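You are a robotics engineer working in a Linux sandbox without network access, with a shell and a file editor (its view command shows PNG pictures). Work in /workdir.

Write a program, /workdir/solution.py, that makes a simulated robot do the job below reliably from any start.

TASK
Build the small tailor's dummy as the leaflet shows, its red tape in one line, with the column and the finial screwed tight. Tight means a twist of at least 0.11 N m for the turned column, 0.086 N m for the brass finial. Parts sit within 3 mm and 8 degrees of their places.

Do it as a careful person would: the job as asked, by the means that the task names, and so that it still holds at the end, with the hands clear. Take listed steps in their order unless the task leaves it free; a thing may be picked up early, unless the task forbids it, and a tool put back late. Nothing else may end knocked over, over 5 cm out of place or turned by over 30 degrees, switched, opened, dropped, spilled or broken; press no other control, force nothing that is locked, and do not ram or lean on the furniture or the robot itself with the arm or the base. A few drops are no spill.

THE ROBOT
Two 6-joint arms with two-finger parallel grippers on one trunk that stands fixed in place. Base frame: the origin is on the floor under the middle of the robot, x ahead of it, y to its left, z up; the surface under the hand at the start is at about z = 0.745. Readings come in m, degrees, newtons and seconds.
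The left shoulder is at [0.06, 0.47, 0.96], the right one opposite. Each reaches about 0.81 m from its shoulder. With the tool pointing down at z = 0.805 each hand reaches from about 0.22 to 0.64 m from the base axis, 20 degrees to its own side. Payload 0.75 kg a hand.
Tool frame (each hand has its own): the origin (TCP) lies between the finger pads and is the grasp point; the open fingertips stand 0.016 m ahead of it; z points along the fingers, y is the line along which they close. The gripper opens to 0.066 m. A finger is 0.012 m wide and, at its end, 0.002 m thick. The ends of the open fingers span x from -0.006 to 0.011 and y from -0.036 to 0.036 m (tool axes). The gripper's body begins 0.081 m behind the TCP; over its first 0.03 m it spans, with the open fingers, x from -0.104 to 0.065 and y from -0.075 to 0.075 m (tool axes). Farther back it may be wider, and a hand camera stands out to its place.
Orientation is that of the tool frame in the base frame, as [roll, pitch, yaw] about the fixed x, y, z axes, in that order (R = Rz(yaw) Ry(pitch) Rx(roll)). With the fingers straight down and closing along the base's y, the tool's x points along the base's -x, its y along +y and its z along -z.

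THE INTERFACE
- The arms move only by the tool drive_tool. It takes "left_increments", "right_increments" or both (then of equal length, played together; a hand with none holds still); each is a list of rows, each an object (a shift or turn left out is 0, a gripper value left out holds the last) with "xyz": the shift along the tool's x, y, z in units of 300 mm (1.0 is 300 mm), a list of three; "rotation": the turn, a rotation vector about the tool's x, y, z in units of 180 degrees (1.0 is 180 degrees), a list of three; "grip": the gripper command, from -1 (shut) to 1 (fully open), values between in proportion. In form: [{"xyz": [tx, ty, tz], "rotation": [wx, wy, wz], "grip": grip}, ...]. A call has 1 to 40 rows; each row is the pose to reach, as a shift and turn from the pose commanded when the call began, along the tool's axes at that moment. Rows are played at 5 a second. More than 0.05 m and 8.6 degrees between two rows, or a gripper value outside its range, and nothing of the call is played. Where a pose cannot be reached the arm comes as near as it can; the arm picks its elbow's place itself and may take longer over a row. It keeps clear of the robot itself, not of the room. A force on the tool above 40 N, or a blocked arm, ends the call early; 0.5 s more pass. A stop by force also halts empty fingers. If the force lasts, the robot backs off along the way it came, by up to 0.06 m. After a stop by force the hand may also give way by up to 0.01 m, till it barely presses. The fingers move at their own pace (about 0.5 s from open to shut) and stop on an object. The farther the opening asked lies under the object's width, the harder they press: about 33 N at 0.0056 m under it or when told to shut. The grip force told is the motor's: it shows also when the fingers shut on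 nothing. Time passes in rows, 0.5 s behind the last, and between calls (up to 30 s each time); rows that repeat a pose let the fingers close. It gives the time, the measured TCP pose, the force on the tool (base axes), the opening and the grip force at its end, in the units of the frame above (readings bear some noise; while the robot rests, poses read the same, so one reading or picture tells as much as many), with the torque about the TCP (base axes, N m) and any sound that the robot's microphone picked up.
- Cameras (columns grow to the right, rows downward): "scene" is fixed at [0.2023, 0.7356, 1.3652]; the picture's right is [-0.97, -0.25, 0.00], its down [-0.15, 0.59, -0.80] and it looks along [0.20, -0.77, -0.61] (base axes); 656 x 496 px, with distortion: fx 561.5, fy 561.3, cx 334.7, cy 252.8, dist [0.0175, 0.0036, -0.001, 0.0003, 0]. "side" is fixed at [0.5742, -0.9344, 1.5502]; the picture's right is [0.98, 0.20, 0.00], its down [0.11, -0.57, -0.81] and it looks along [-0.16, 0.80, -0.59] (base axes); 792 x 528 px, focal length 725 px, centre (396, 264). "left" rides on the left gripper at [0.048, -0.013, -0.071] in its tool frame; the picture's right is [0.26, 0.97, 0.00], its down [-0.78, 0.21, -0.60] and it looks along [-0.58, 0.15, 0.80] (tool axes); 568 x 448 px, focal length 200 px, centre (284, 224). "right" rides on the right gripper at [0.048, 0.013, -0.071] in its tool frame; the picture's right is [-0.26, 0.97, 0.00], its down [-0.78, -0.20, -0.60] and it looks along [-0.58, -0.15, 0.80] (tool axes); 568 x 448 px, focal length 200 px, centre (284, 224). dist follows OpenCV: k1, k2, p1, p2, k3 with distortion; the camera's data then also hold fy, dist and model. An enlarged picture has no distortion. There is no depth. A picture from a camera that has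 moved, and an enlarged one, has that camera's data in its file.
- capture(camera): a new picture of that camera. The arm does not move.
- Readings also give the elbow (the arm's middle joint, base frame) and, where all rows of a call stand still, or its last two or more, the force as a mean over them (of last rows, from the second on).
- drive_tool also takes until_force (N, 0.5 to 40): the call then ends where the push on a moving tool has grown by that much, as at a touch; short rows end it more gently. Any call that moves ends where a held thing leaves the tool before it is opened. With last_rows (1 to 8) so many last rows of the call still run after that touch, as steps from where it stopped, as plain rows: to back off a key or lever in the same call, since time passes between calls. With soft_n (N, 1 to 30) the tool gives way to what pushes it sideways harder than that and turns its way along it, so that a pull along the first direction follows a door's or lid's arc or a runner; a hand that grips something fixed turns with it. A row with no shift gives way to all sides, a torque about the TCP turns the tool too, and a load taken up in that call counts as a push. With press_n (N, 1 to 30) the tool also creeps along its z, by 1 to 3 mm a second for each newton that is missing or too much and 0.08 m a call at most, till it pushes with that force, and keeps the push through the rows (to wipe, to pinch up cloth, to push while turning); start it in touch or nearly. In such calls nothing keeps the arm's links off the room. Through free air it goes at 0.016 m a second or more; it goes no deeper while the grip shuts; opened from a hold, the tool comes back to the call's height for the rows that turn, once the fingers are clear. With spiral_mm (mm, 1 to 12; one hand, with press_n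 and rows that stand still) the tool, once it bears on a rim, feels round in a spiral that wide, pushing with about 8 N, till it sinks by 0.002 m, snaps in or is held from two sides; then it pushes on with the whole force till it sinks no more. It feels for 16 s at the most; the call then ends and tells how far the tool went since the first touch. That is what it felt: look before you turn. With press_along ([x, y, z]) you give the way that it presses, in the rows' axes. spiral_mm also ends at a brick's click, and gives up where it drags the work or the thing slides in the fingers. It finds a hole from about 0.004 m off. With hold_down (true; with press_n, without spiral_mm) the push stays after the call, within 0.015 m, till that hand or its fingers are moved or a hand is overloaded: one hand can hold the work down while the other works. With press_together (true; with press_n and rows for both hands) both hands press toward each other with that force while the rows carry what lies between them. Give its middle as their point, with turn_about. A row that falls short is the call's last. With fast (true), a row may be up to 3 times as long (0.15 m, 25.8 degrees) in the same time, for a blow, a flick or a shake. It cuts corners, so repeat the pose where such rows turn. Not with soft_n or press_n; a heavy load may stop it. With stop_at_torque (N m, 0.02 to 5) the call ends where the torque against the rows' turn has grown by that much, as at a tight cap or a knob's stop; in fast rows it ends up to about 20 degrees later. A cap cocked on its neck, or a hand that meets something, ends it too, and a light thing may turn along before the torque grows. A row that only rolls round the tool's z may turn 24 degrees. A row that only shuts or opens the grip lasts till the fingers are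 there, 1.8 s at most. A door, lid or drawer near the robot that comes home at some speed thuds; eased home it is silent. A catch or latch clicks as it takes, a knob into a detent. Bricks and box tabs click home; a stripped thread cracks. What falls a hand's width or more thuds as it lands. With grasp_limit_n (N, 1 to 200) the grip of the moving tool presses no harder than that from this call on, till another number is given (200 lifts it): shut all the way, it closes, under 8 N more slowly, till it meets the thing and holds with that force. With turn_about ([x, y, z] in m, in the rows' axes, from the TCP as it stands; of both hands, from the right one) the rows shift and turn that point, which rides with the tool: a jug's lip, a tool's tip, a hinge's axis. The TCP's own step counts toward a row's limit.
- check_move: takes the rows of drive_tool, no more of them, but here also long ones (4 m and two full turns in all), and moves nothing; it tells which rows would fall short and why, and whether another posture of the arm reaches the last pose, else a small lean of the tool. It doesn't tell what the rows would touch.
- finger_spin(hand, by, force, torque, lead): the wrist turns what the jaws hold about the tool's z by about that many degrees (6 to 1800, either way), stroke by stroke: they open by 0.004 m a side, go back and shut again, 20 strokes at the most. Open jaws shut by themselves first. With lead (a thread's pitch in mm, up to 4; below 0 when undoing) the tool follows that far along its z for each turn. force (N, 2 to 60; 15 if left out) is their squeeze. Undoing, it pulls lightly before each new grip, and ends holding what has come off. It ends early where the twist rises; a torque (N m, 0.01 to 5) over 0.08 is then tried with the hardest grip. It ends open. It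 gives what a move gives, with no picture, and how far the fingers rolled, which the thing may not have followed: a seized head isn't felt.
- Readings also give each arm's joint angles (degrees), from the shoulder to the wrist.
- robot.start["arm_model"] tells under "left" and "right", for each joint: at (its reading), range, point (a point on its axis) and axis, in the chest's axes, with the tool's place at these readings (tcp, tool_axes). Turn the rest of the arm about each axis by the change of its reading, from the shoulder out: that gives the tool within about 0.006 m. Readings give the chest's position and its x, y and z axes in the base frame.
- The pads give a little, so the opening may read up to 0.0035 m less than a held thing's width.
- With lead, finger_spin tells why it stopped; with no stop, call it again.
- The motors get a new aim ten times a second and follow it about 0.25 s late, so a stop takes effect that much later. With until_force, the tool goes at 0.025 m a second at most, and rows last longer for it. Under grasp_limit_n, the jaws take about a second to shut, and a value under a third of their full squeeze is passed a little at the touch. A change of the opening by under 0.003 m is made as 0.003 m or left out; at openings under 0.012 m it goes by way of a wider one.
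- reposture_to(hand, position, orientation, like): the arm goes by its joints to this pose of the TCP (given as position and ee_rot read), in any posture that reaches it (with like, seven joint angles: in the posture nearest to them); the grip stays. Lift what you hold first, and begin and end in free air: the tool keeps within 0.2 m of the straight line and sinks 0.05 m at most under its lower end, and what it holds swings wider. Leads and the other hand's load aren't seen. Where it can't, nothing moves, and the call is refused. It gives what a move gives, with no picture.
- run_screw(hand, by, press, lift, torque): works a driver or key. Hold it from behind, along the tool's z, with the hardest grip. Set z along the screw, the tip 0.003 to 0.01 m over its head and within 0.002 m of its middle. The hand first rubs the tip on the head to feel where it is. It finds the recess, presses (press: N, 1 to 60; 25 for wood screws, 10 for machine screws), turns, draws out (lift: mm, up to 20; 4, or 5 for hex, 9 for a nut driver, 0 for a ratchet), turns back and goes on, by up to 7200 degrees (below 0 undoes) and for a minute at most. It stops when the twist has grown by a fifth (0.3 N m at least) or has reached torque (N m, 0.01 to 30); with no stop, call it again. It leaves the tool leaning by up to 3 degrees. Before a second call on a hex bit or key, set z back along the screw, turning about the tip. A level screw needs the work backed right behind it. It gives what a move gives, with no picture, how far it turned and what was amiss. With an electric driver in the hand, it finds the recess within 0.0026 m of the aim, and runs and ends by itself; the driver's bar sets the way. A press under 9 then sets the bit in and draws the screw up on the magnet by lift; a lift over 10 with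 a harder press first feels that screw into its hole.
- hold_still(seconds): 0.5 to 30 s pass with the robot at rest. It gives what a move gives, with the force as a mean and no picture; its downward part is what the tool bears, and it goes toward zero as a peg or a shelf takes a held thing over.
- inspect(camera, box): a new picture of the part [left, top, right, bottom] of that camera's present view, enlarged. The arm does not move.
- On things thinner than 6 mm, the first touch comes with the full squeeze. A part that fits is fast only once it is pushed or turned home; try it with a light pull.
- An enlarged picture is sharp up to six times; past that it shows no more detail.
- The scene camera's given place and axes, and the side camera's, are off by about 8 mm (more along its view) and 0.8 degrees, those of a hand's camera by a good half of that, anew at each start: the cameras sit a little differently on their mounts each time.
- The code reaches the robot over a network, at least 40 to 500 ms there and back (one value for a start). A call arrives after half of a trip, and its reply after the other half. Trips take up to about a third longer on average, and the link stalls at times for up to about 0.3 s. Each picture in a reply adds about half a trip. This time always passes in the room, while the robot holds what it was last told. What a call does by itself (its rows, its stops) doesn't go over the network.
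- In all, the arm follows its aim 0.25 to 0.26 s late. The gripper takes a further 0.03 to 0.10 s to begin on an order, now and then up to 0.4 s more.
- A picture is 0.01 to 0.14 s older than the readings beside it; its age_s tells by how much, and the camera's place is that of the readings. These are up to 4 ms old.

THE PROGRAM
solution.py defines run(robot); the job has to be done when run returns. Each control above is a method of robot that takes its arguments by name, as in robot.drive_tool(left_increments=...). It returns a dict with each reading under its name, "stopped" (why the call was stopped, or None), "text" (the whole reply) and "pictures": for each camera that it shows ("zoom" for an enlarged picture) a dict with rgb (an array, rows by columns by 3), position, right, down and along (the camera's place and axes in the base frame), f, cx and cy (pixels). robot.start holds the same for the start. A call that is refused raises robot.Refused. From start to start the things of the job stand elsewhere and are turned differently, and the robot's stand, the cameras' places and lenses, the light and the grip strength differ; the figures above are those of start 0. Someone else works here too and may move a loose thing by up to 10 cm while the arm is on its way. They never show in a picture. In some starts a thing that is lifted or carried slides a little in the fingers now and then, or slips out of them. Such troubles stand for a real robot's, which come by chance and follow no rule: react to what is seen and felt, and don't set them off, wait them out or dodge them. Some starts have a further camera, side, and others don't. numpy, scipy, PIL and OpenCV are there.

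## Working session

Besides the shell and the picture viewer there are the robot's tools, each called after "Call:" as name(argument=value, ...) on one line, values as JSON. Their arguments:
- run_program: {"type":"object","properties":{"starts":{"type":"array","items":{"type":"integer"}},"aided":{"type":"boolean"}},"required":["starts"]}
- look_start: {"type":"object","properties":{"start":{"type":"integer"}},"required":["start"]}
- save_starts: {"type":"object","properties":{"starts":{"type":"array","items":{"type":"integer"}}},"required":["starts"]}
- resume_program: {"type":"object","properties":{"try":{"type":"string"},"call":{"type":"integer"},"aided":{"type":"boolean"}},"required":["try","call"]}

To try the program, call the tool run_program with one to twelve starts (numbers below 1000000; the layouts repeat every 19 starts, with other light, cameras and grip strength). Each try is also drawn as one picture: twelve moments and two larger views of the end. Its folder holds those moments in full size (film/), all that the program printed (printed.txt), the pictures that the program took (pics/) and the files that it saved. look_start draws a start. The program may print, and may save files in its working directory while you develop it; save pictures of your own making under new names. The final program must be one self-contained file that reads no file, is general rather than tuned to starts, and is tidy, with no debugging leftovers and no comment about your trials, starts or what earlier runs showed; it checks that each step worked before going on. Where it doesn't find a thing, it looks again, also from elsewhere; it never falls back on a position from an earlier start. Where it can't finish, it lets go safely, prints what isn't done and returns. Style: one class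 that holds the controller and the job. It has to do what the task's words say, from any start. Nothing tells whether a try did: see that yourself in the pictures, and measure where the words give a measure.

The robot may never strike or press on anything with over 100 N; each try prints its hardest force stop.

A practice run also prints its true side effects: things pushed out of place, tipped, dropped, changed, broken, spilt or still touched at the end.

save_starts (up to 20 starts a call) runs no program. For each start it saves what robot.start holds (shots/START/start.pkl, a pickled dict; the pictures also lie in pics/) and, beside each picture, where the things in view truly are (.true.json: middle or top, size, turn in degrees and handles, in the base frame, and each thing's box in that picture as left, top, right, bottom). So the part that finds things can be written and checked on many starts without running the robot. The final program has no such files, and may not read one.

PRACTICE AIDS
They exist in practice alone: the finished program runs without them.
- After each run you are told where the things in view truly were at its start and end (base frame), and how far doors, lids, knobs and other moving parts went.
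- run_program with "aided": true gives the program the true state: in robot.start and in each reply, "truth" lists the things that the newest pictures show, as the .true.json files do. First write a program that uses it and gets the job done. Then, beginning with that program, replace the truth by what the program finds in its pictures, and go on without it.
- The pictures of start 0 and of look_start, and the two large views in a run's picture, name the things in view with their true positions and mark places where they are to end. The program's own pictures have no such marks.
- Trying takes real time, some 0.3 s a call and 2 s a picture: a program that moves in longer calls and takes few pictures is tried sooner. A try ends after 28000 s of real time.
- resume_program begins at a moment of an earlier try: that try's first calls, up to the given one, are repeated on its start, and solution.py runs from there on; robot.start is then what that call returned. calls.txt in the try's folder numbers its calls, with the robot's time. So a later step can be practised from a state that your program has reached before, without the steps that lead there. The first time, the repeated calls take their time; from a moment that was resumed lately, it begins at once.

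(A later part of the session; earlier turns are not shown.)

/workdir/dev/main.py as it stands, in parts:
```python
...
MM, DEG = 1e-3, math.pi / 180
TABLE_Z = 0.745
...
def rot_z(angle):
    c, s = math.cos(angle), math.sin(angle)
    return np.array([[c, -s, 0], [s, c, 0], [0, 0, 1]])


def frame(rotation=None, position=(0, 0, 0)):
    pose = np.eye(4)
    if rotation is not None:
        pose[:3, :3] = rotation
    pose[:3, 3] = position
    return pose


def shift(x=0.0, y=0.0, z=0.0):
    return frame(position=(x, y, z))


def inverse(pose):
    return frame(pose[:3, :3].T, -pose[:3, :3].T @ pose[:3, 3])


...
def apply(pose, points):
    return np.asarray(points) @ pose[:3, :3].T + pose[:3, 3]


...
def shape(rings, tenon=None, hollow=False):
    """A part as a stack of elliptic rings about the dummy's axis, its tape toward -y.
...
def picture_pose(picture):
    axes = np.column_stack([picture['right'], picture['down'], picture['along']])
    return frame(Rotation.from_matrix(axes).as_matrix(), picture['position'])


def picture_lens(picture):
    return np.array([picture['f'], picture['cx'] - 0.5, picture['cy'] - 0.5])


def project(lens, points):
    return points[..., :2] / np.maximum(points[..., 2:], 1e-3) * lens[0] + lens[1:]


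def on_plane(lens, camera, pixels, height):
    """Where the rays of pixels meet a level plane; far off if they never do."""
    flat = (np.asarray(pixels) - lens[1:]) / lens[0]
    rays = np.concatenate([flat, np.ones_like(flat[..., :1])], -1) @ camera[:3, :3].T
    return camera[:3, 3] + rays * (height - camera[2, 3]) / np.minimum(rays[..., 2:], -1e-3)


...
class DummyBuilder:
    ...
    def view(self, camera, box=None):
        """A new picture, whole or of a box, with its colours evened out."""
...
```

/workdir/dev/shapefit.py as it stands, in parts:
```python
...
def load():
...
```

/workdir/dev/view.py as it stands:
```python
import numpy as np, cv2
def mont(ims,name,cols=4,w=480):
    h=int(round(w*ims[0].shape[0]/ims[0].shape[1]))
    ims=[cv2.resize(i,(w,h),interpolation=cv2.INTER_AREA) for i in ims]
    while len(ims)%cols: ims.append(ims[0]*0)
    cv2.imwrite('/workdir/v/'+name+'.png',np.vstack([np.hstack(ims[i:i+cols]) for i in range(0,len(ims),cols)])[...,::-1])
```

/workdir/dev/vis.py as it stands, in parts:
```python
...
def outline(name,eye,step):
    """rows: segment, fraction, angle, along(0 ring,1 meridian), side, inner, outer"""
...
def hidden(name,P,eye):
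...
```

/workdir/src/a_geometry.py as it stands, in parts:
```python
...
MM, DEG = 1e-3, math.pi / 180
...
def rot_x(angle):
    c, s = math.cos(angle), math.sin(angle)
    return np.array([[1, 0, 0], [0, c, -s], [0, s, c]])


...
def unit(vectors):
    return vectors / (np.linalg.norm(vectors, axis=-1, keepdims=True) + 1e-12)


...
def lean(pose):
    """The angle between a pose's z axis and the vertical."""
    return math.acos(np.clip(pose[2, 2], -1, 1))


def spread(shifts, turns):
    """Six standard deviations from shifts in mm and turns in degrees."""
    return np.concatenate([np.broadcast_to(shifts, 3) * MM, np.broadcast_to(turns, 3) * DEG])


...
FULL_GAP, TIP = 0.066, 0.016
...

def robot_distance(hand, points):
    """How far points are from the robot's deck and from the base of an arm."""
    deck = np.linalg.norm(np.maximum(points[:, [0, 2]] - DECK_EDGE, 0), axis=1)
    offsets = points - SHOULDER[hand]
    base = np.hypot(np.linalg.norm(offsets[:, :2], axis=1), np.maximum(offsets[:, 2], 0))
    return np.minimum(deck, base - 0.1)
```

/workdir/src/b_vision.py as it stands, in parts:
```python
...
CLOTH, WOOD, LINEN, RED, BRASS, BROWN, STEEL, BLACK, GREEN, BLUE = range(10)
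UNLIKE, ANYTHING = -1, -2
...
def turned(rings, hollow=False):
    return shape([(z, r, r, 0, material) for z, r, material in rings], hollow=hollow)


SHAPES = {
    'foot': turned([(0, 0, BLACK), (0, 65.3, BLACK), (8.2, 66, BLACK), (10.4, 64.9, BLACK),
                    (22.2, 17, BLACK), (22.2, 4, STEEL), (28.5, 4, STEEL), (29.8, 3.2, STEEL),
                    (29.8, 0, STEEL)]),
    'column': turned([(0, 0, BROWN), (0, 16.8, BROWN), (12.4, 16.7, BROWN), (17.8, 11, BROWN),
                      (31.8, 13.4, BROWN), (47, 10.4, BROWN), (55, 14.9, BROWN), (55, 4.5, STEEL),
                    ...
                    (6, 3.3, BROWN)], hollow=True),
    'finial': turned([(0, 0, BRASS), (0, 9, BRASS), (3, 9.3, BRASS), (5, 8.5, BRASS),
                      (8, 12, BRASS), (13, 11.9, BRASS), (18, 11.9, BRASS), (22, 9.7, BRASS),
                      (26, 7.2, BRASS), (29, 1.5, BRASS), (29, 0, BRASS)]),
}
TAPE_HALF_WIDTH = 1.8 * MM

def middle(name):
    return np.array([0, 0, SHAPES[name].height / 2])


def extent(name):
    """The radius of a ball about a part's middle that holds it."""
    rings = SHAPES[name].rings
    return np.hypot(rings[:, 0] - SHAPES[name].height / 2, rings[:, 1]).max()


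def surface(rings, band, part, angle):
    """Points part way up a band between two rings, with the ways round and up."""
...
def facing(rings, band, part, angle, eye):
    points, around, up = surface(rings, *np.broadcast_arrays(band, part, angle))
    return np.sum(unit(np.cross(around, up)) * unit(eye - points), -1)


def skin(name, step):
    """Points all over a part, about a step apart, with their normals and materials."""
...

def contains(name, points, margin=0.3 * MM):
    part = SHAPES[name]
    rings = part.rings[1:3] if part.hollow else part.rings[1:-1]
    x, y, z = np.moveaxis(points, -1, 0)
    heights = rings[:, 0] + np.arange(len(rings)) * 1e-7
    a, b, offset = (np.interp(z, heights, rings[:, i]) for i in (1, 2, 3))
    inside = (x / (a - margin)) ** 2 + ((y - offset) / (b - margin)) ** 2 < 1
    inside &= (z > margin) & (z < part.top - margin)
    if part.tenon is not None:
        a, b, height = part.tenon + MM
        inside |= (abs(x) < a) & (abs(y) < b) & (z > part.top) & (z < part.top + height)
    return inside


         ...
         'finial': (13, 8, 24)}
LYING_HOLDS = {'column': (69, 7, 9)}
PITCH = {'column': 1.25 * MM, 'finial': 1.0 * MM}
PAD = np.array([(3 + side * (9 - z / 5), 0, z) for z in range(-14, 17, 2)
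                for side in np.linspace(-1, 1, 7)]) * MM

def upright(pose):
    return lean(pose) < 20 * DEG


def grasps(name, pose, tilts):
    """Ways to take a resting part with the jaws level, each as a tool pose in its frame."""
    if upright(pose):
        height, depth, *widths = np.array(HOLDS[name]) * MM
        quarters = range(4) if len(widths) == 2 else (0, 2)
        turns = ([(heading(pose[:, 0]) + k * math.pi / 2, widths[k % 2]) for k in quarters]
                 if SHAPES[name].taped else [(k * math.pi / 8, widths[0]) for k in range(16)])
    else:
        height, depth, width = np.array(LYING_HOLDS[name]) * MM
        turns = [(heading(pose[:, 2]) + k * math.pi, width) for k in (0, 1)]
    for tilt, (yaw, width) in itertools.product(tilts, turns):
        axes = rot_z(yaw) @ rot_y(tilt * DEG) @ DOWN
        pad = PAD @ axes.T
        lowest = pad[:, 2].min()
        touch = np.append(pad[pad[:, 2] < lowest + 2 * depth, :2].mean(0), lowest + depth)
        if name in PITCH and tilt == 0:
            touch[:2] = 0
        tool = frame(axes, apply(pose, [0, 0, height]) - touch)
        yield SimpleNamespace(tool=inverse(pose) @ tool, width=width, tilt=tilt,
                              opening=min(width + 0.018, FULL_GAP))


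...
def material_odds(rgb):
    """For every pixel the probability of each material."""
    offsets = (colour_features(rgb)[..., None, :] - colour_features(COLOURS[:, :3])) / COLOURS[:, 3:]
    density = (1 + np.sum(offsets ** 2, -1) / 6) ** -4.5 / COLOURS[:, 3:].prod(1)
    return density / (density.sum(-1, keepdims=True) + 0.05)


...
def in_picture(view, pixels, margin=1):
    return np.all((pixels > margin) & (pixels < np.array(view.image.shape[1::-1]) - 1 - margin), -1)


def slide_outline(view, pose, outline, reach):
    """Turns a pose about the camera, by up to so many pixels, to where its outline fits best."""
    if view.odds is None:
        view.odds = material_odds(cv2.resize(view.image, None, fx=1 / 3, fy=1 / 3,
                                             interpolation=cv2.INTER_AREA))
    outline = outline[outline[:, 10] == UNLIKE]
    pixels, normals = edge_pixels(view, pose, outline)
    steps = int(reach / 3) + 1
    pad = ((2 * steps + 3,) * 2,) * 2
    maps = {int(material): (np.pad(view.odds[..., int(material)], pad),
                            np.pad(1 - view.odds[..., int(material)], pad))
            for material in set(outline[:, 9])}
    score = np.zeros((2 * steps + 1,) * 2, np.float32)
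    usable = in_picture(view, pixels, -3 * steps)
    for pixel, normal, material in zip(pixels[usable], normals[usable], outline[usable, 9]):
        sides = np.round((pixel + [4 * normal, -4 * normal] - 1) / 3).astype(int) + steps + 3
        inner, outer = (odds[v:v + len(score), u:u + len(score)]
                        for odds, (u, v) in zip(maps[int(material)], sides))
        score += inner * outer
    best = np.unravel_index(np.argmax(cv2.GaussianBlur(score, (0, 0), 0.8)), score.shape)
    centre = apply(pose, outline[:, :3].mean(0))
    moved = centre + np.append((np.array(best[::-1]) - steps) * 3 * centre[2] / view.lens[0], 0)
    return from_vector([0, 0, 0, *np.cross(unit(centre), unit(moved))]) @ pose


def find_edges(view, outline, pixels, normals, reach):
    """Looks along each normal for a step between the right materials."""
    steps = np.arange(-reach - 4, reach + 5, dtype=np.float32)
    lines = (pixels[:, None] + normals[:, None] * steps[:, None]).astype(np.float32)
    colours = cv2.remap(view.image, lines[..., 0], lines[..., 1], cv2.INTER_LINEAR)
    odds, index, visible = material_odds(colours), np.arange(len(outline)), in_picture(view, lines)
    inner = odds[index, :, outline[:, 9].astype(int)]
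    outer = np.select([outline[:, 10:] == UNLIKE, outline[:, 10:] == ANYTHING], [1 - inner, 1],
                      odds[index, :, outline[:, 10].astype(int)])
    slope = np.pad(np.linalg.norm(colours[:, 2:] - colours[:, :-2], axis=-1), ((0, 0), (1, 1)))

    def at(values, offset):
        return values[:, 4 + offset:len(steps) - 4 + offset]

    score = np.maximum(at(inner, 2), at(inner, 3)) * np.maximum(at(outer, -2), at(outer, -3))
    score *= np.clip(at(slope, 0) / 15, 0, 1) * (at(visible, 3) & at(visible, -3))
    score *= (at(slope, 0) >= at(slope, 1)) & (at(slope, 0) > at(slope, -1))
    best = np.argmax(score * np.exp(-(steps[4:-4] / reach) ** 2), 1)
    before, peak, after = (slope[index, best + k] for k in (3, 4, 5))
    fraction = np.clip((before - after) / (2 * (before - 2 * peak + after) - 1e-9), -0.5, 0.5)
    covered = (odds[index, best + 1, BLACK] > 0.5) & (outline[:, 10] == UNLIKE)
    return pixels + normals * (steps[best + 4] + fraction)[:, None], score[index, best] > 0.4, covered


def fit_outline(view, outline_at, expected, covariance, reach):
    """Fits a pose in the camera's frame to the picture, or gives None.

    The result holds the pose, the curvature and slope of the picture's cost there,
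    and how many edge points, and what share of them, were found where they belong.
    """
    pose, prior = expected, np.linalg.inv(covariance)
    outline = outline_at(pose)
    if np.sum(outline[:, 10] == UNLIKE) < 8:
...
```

View /workdir/v/a.png

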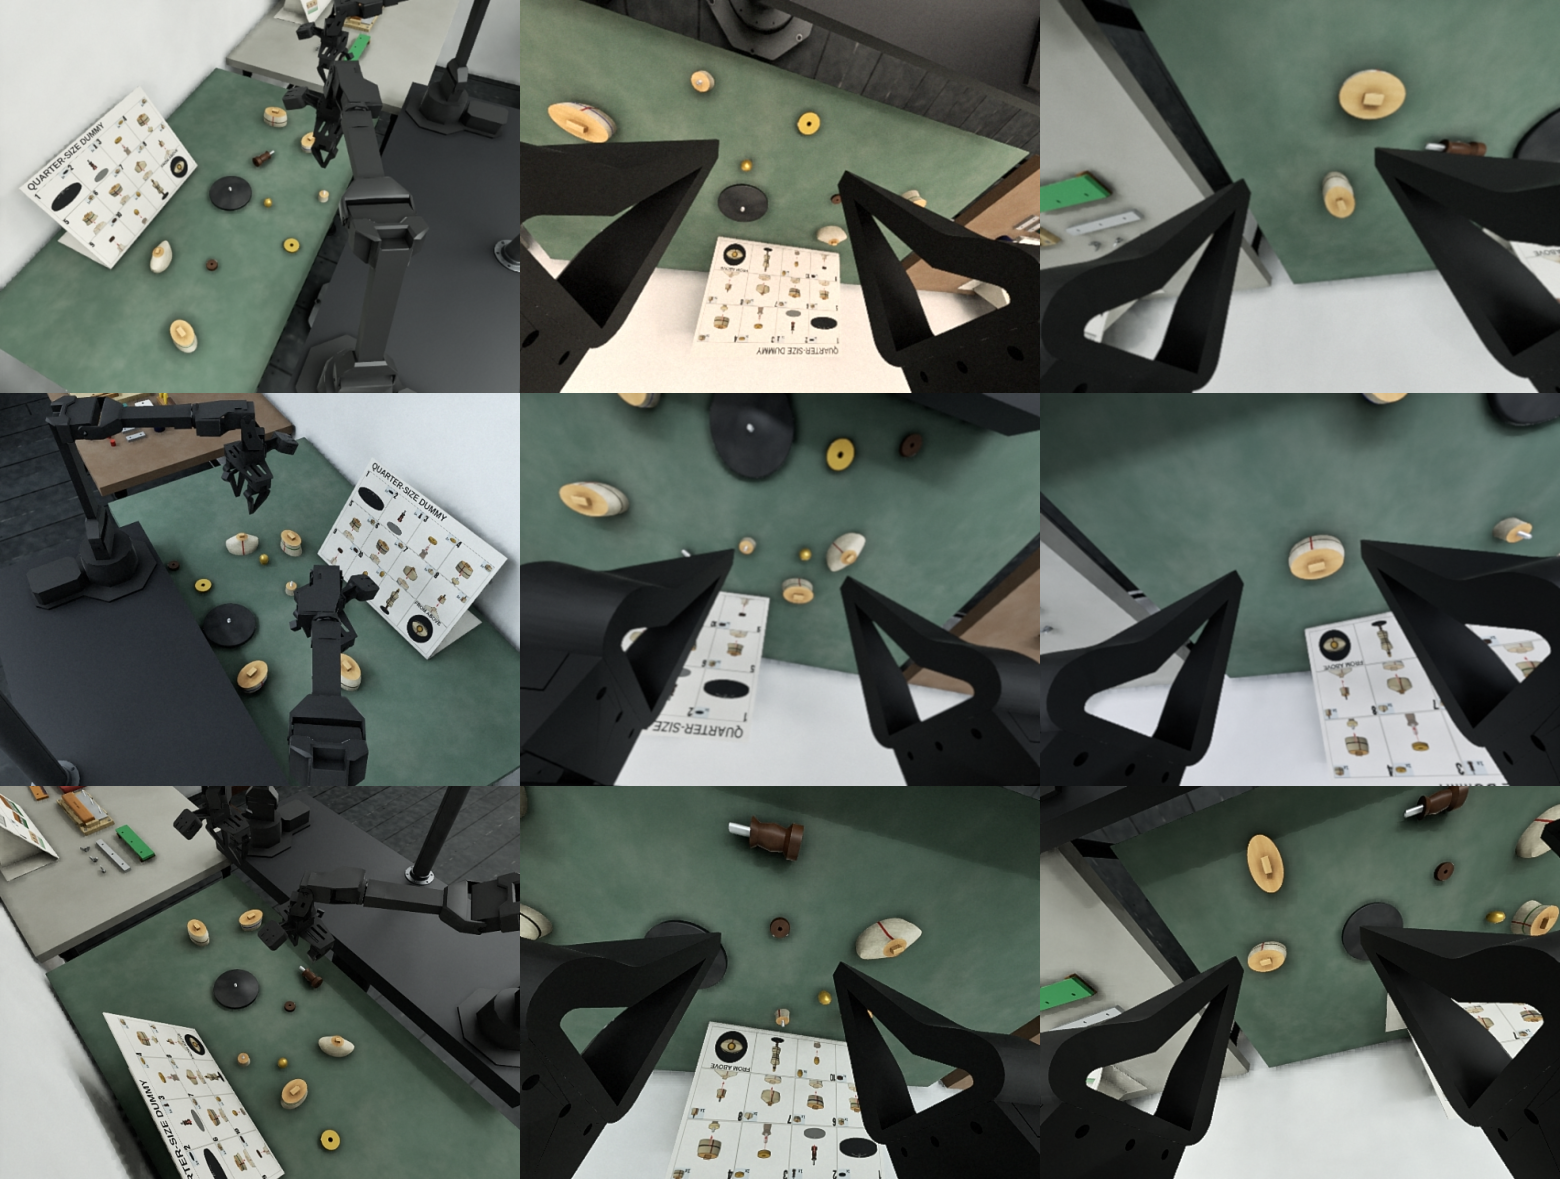

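```bash
cd /workdir; python3 -c "
import pickle,sys; sys.path.insert(0,'dev')
from main import *
np.set_printoptions(precision=2,suppress=True,linewidth=200)
for s in range(19):
    st=pickle.load(open(f'shots/{s}/start.pkl','rb')); o=[]
    for c in('scene','side'):
        p=st['pictures'].get(c)
        if p is None: continue
        u=project(picture_lens(p),apply(inverse(picture_pose(p)),np.array([[.31,.15,1.06],[.31,.15,.76]])))/p['rgb'].shape[1::-1]
        o+=[np.array(p['position']),int(p['f']),u.ravel()]
    print(s,*o,np.array(st['left_position']),np.array(st['right_position']))
"
```

```text
0 [0.2  0.74 1.37] 561 [0.57 0.31 0.55 0.67] [ 0.57 -0.93  1.55] 725 [0.46 0.2  0.47 0.49] [0.33 0.13 1.05] [ 0.31 -0.16  1.05]
1 [ 0.11 -0.86  1.62] 676 [0.34 0.27 0.36 0.55] [ 0.68 -0.44  1.55] 650 [0.51 0.06 0.51 0.36] [0.33 0.14 1.05] [ 0.32 -0.14  1.04]
2 [ 0.7  -0.47  1.49] 556 [0.51 0.12 0.51 0.42] [0.26 0.25 1.76] 545 [0.51 0.55 0.5  0.6 ] [0.35 0.07 0.98] [ 0.4  -0.23  0.98]
3 [ 0.6  -0.48  1.39] 575 [0.53 0.24 0.52 0.59] [ 0.04 -0.42  1.92] 725 [0.48 0.38 0.48 0.56] [0.45 0.31 0.99] [ 0.28 -0.08  1.04]
4 [0.15 0.67 1.67] 468 [0.58 0.43 0.57 0.61] [-0.04 -0.3   1.67] 629 [0.31 0.4  0.36 0.62] [0.28 0.08 1.06] [ 0.41 -0.3   0.98]
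5 [-0.4   1.32  1.83] 676 [0.52 0.37 0.52 0.57] [0.21 0.89 1.43] 570 [0.63 0.27 0.61 0.57] [0.41 0.29 0.98] [ 0.28 -0.06  1.04]
6 [0.73 0.72 1.43] 596 [0.63 0.3  0.61 0.64] [-0.31  0.89  1.63] 725 [0.42 0.35 0.43 0.63] [0.35 0.05 0.98] [ 0.34 -0.24  1.01]
7 [0.07 0.89 1.37] 648 [0.55 0.11 0.55 0.5 ] [-0.14  1.5   1.75] 725 [0.52 0.31 0.52 0.53] [0.4  0.21 1.  ] [ 0.34 -0.1   1.02]
8 [-0.03 -0.5   1.85] 676 [0.49 0.41 0.5  0.63] [-0.41  1.    2.13] 725 [0.49 0.37 0.49 0.54] [0.37 0.31 1.05] [ 0.35 -0.04  0.95]
9 [0.09 0.79 1.5 ] 676 [0.77 0.22 0.71 0.57] [0.7  0.58 1.62] 499 [0.53 0.26 0.52 0.46] [0.36 0.26 1.03] [ 0.35 -0.02  0.98]
10 [0.13 0.73 1.58] 470 [0.56 0.33 0.55 0.55] [-0.12  1.26  2.06] 725 [0.53 0.37 0.53 0.55] [0.31 0.16 1.04] [ 0.28 -0.08  1.08]
11 [-0.11  1.2   1.57] 676 [0.57 0.2  0.56 0.48] [0.61 0.98 1.39] 562 [0.53 0.17 0.53 0.45] [0.4  0.3  1.08] [ 0.35 -0.05  1.  ]
12 [0.23 0.83 1.48] 501 [0.57 0.25 0.56 0.52] [ 0.65 -0.25  1.63] 520 [0.46 0.29 0.47 0.49] [0.31 0.17 1.04] [ 0.28 -0.07  1.07]
13 [0.21 0.96 1.38] 580 [0.6  0.23 0.59 0.56] [-0.42  1.41  1.75] 725 [0.53 0.34 0.53 0.55] [0.39 0.21 1.01] [ 0.33 -0.12  1.01]
14 [0.74 0.41 1.64] 450 [0.66 0.39 0.62 0.56] [0.07 0.73 1.92] 725 [0.51 0.51 0.51 0.7 ] [0.35 0.05 0.95] [ 0.35 -0.22  1.06]
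15 [-0.16 -0.32  1.39] 654 [0.51 0.33 0.51 0.73] [-0.29  1.48  1.78] 725 [0.53 0.35 0.53 0.56] [0.36 0.44 1.04] [ 0.35 -0.03  0.99]
16 [0.09 0.9  1.38] 561 [0.59 0.15 0.57 0.48] [-0.11 -0.23  1.53] 641 [0.48 0.33 0.48 0.63] [0.37 0.4  1.09] [ 0.35 -0.04  0.99]
17 [ 0.28 -0.55  1.48] 588 [0.42 0.16 0.44 0.47] [0.77 0.78 1.85] 702 [0.59 0.33 0.58 0.54] [0.36 0.21 1.03] [ 0.33 -0.12  1.03]
18 [-0.01  0.83  1.43] 584 [0.61 0.15 0.59 0.48] [-0.12 -0.3   1.44] 708 [0.56 0.3  0.54 0.68] [0.37 0.41 1.07] [0.35 0.01 0.95]
```

```bash
cd /workdir; python3 - <<'EOF'
import pickle,sys,json,glob; sys.path.insert(0,'dev')
from main import *
from view import mont
for s,uv in((14,(380*656/520,92*496/393)),(8,(62*656/520,385*496/393)),(4,(512*656/520,255*496/393))):
    p=pickle.load(open(f'shots/{s}/start.pkl','rb'))['pictures']['scene']
    print(on_plane(picture_lens(p),picture_pose(p),np.array(uv),0.833))
ims=[]
for s in (8,14,15,6):
    st=pickle.load(open(f'shots/{s}/start.pkl','rb'))
    t=[t for f in glob.glob(f'shots/{s}/pics/*.true.json') for t in json.load(open(f))['things'] if t['name']=='leaflet'][0]
    P=frame(rot_z((t['yaw']+90)*DEG),[*t['centre'][:2],TABLE_Z])@shift(x=-.0965)
    for c in('scene','side'):
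        p=st['pictures'][c]; im=p['rgb'].copy()
        pts=apply(P,[[0,.21,0],[0,-.21,0],[.134,-.21,.265],[.134,.21,.265]])
        u=project(picture_lens(p),apply(inverse(picture_pose(p)),pts))
        cv2.polylines(im,[u.astype(np.int32)],True,(255,0,255),1); ims.append(im)
mont(ims,'a',4,400)
EOF
```

```text
[-0.13397529 -0.05587814  0.833     ]
[-0.18763522  0.00958169  0.833     ]
[-0.21547706 -0.00116791  0.833     ]
```

View /workdir/v/a.png

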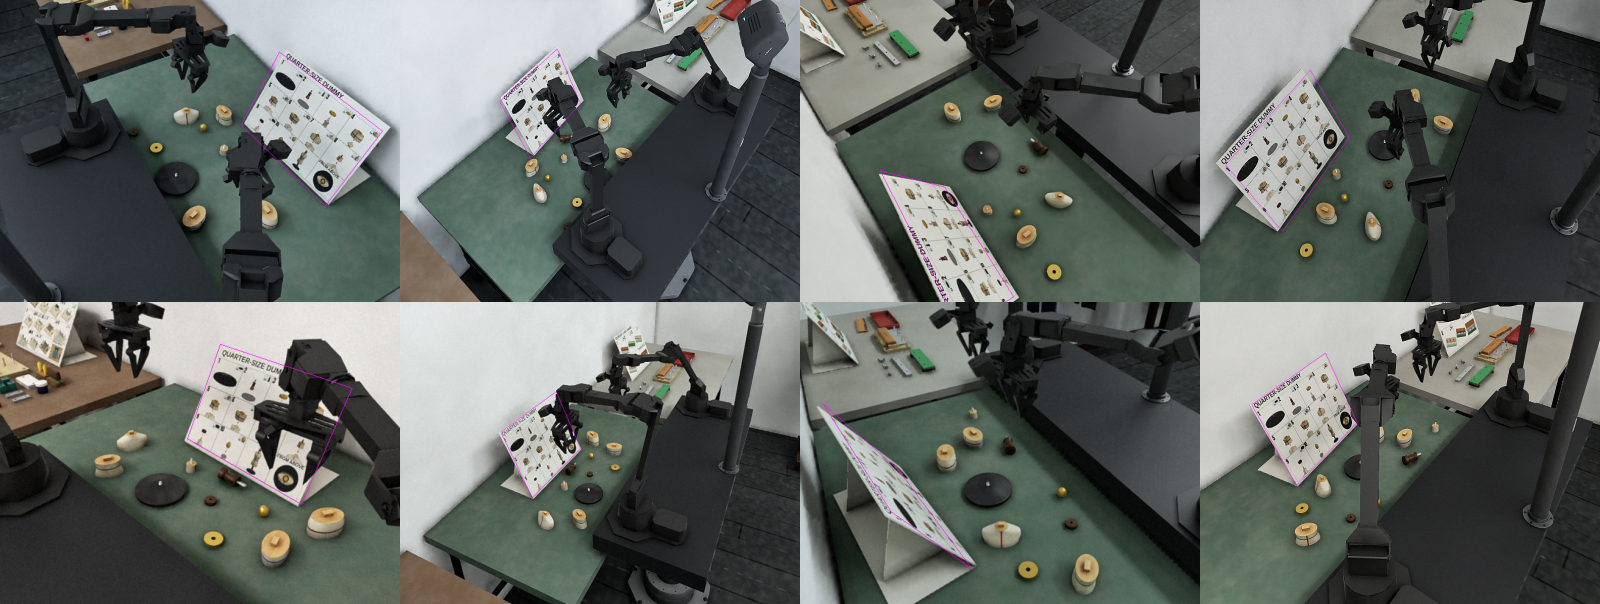

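```bash
cd /workdir; cp -r src /tmp/src_v1; python3 - <<'EOF'
import re
def sub(path, old, new, count=1):
    s=open(path).read()
    assert old in s, (path, old)
    open(path,'w').write(s.replace(old,new,count))
A,B='src/a_geometry.py','src/b_vision.py'
sub(A,'''def robot_distance(hand, points):''','''def behind_balls(points, eye, centres, radii):
    """Which points some balls hide from an eye."""
    rays, offsets = points - eye, centres - eye
    nearest = unit(rays) @ offsets.T
    along = np.clip(nearest, 0, np.linalg.norm(rays, axis=1, keepdims=True))
    beyond = np.sum(offsets ** 2, 1) - radii ** 2
    return np.any((beyond + along * (along - 2 * nearest) < 0) & (beyond > 0), 1)


def robot_distance(hand, points):''')
sub(B,'''    'finial': turned([(0, 0, BRASS), (0, 9, BRASS), (3, 9.3, BRASS), (5, 8.5, BRASS),
                      (8, 12, BRASS), (13, 11.9, BRASS), (18, 11.9, BRASS), (22, 9.7, BRASS),
                      (26, 7.2, BRASS), (29, 1.5, BRASS), (29, 0, BRASS)]),
}
''','''    'finial': turned([(0, 0, BRASS), (0, 9.1, BRASS), (4.8, 9.1, BRASS), (8, 11.9, BRASS),
                      (17.5, 11.9, BRASS), (22, 9.6, BRASS), (26, 6.6, BRASS), (29, 1.5, BRASS),
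                      (29, 0, BRASS)]),
}
ORDER = list(SHAPES)
# What each part is mounted on, and how many mm above that part's underside it sits.
SEATS = {'column': ('foot', 22.2), 'collar': ('column', 55), 'hip': ('column', 65),
         'waist': ('hip', 45), 'chest': ('waist', 40), 'shoulder': ('chest', 37),
         'neck': ('shoulder', 43), 'disc': ('neck', 22), 'finial': ('neck', 31.5)}
# The threads: how far above its seat a part rests before it is turned, and when it is tight (N m).
THREADS = {'column': SimpleNamespace(lead_in=5 * MM, pitch=1.25 * MM, tight=0.11),
           'finial': SimpleNamespace(lead_in=5.3 * MM, pitch=1.0 * MM, tight=0.086)}
# The leaflet's board, from the middle of its lower edge: it leans away along x.
BOARD = np.array([(0.134 * up, y, 0.265 * up) for up in np.linspace(0, 1, 30)
                  for y in np.linspace(-0.21, 0.21, 43)])
''')
sub(B,'''def contains(name, points''','''def resting_poses(name, lying):
    """The ways in which a part stands or lies on the table, its middle over the origin."""
    if not lying:
        oval = SHAPES[name].tenon is not None
        return [frame(rot_z(k * math.pi / 12), (0, 0, TABLE_Z)) for k in range(12 if oval else 1)]
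    points = skin(name, 4 * MM)[0]
    axes = min((rot_x(angle * DEG) for angle in range(70, 111)),
               key=lambda turn: (points.mean(0) - points).dot(turn[2]).max())
    pose = frame(axes, [*-axes[:2] @ middle(name), TABLE_Z - points.dot(axes[2]).min()])
    return [frame(rot_z(k * math.pi / 12)) @ pose for k in range(24)]


def upright(pose):
    return lean(pose) < 20 * DEG


def on_table(pose, slide, turn):
    """The deviations of a resting part that may have slid (mm) and turned (degrees)."""
    if upright(pose):
        return spread((slide, slide, 0.1), (0.2, 0.2, turn))
    return spread(np.hypot(slide * np.linalg.norm(pose[:2, :3], axis=0), 0.7), max(turn, 3))


def contains(name, points''')
sub(B,'''def upright(pose):
    return lean(pose) < 20 * DEG


def grasps''','''def grasps''')
sub(B,''''neck': (15, 8, 28), 'disc\'''',''''neck': (15, 8, 28, 28), 'disc\'''')
sub(B,'''LYING_HOLDS = {'column': (69, 7, 9)}
PITCH = {'column': 1.25 * MM, 'finial': 1.0 * MM}
''','''LYING_HOLDS = {'column': (69, 7, 9), 'hip': (54.5, 5, 24), 'waist': (49.5, 5, 24),
               'chest': (46.5, 5, 24), 'shoulder': (52.5, 5, 14), 'neck': (15, 7, 28),
               'finial': (14, 6, 24)}
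''')
sub(B,'''        if name in PITCH and tilt == 0:
            touch[:2] = 0
        tool = frame(axes, apply(pose, [0, 0, height]) - touch)
        yield SimpleNamespace(tool=inverse(pose) @ tool, width=width, tilt=tilt,
                              opening=min(width + 0.018, FULL_GAP))
''','''        if name in THREADS and tilt == 0:
            touch[:2] = 0
        tool = inverse(pose) @ frame(axes, apply(pose, [0, 0, height]) - touch)
        if upright(pose) or not contains(name, apply(tool, PAD + [0, width / 2 + 2 * MM, 0])).any():
            yield SimpleNamespace(tool=tool, width=width, tilt=tilt, opening=width + 0.018)
''')
sub(B,'''    score = np.zeros((2 * steps + 1,) * 2, np.float32)
''','''    score = np.zeros((2 * steps + 1,) * 2, np.float32)
    nearness = np.exp(-np.linspace(-0.6, 0.6, len(score)) ** 2)
''')
sub(B,'''    best = np.unravel_index(np.argmax(cv2.GaussianBlur(score, (0, 0), 0.8)), score.shape)
''','''    score = cv2.GaussianBlur(score, (0, 0), 0.8) * np.outer(nearness, nearness)
    best = np.unravel_index(np.argmax(score), score.shape)
''')
sub(B,'''    if view.odds is None:
        view.odds = material_odds(cv2.resize(view.image, None, fx=1 / 3, fy=1 / 3,
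                                             interpolation=cv2.INTER_AREA))
''','''    odds = material_odds(cv2.resize(view.image, None, fx=1 / 3, fy=1 / 3,
                                    interpolation=cv2.INTER_AREA))
''')
sub(B,'''(np.pad(view.odds[..., int(material)], pad),
                            np.pad(1 - view.odds[..., int(material)], pad))''','''(np.pad(odds[..., int(material)], pad),
                            np.pad(1 - odds[..., int(material)], pad))''')
sub(B,'''(odds[v:v + len(score), u:u + len(score)]
                        for odds, (u, v) in''','''(chart[v:v + len(score), u:u + len(score)]
                        for chart, (u, v) in''')
s=open(B).read()
i,j=s.index('def find_edges'),s.index('def fit_outline')
s=s[:i]+'''def find_edges(view, outline, pixels, normals, reach):
    """Looks along each normal for a step between the right materials."""
    steps = np.arange(-reach - 5, reach + 6, dtype=np.float32)
    lines = (pixels[:, None] + normals[:, None] * steps[:, None]).astype(np.float32)
    colours = cv2.remap(view.image, lines[..., 0], lines[..., 1], cv2.INTER_LINEAR)
    odds, index, visible = material_odds(colours), np.arange(len(outline)), in_picture(view, lines)
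    inner = odds[index, :, outline[:, 9].astype(int)]
    outer = np.select([outline[:, 10:] == UNLIKE, outline[:, 10:] == ANYTHING], [1 - inner, 1],
                      odds[index, :, outline[:, 10].astype(int)])
    slope = np.pad(np.linalg.norm(colours[:, 2:] - colours[:, :-2], axis=-1), ((0, 0), (1, 1)))

    def at(values, *offsets):
        return np.max([values[:, 5 + offset:len(steps) - 5 + offset] for offset in offsets], 0)

    score = at(inner, 2, 3, 5) * at(outer, -2, -3, -5)
    score *= np.clip(at(slope, 0) / 15, 0, 1) * (at(visible, 3) & at(visible, -3))
    score *= at(slope, 0) >= at(slope, -2, -1, 1, 2)
    best = np.argmax(score * np.exp(-(steps[5:-5] / reach) ** 2), 1)
    before, peak, after = (slope[index, best + k] for k in (4, 5, 6))
    fraction = np.clip((before - after) / (2 * (before - 2 * peak + after) - 1e-9), -0.5, 0.5)
    covered = (odds[index, best + 2, BLACK] > 0.5) & (outline[:, 10] == UNLIKE)
    return pixels + normals * (steps[best + 5] + fraction)[:, None], score[index, best] > 0.4, covered


'''+s[j:]
s=s.rstrip()+'''


def odds_at(view, pixels, materials):
    """The probabilities of materials at some pixels; none outside the picture."""
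    if view.odds is None:
        view.odds = material_odds(view.image)
    u, v = np.moveaxis(np.clip(pixels + 0.5, 0, np.array(view.image.shape[1::-1]) - 1).astype(int), -1, 0)
    return view.odds[v, u, materials] * in_picture(view, pixels, 0)


def likeness(view, camera, name, pose, shifts):
    """For each shift of a pose, how much the picture looks like the part there, on the cloth."""
    points, normals, materials = skin(name, extent(name) / 5)
    points = apply(inverse(camera), apply(pose, points) + shifts[:, None])
    pixels = project(view.lens, points)
    front = -np.sum(unit(points) * (normals @ pose[:3, :3].T @ camera[:3, :3]), -1)
    front *= front > 0.25
    inside = np.sum(front * odds_at(view, pixels, materials), 1) / (front.sum(1) + 1e-9)
    angles = np.arange(16) * math.pi / 8
    ways = np.column_stack([np.cos(angles), np.sin(angles)])
    rim = np.take_along_axis(pixels, np.argmax(pixels @ ways.T, 1)[..., None], 1)
    rim += ways * (2 + 0.15 * extent(name) * view.lens[0] / np.maximum(points[:, :1, 2:], 0.02))
    return inside * np.sqrt(odds_at(view, rim, CLOTH).mean(1))


def sightings(view, camera, name, lying, places):
    """The most likely resting poses of a part at some places, well apart and the best first."""
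    poses, found = resting_poses(name, lying), []
    points = apply(poses[0], middle(name)) + places[:, None] + 0.4 * extent(name) * np.array(
        [[0, 0, 0], [1, 0, 0], [-1, 0, 0], [0, 1, 0], [0, -1, 0]])
    pixels = project(view.lens, apply(inverse(camera), points))
    own = sum(odds_at(view, pixels, material) for material in set(SHAPES[name].materials))
    places = places[own.mean(1) > 0.35]
    if len(places):
        scores = np.array([likeness(view, camera, name, pose, places) for pose in poses])
        while len(found) < 5 and scores.max() > 0.25:
            turn, place = np.unravel_index(np.argmax(scores), scores.shape)
            found.append(shift(*places[place]) @ poses[turn])
            scores[:, np.linalg.norm(places - places[place], axis=1) < extent(name)] = 0
    return found


def leaflet_votes(view, camera, stands):
    """For some places and turns of the leaflet, how well paper and cloth lie where they should."""
    edge = np.linspace(-0.2, 0.2, 9)
    paper = [(0.004, y, 0.008) for y in edge] + [(z / 2, y, z) for y in (-0.2, 0.2) for z in (0.03, 0.06)]
    cloth = [(-0.008, y, 0) for y in edge] + [(x, y, 0) for y in (-0.22, 0.22) for x in (-0.005, 0.005)]
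    points = np.array(paper + cloth) @ stands[:, :3, :3].transpose(0, 2, 1) + stands[:, None, :3, 3]
    pixels = project(view.lens, apply(inverse(camera), points))
    white = odds_at(view, pixels, STEEL) + odds_at(view, pixels, LINEN)
    return (white - odds_at(view, pixels, CLOTH)) @ np.repeat([1, -1], [len(paper), len(cloth)])


def tape_votes(view, name, pose, turns, hidden):
    """For turns of a part about its axis, how much red rather than linen lies where its tape is."""
    part = SHAPES[name]
    low, high = part.rings[1, 0], part.top
    heights = low + (high - low) * np.linspace(0.1, 0.9, 9)
    band = np.searchsorted(part.rings[:, 0], heights) - 1
    level = (heights - part.rings[band, 0]) / np.diff(part.rings[:, 0])[band]
    across = np.linspace(-1, 1, 5 if part.tenon is None else 15) * (0.1 if part.tenon is None else 0.2)
    grid = np.broadcast_arrays(band[:, None], level[:, None], turns[:, None, None] + across - math.pi / 2)
    points = apply(pose, surface(part.rings, *grid)[0])
    pixels = project(view.lens, points)
    seen = (facing(part.rings, *grid, inverse(pose)[:3, 3]) > 0.25).all(-1)
    seen &= ~hidden(points[:, :, len(across) // 2].reshape(-1, 3)).reshape(seen.shape)
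    red, linen = odds_at(view, pixels, RED), odds_at(view, pixels, LINEN)
    return np.sum(seen * (np.minimum(red.sum(-1) / 3, 1) * linen.any(-1) - linen.min(-1)), 1)
'''
s=s.replace(" * linen.any(-1) - linen"," - linen")
open(B,'w').write(s)
EOF
```

```text
(no output)
```

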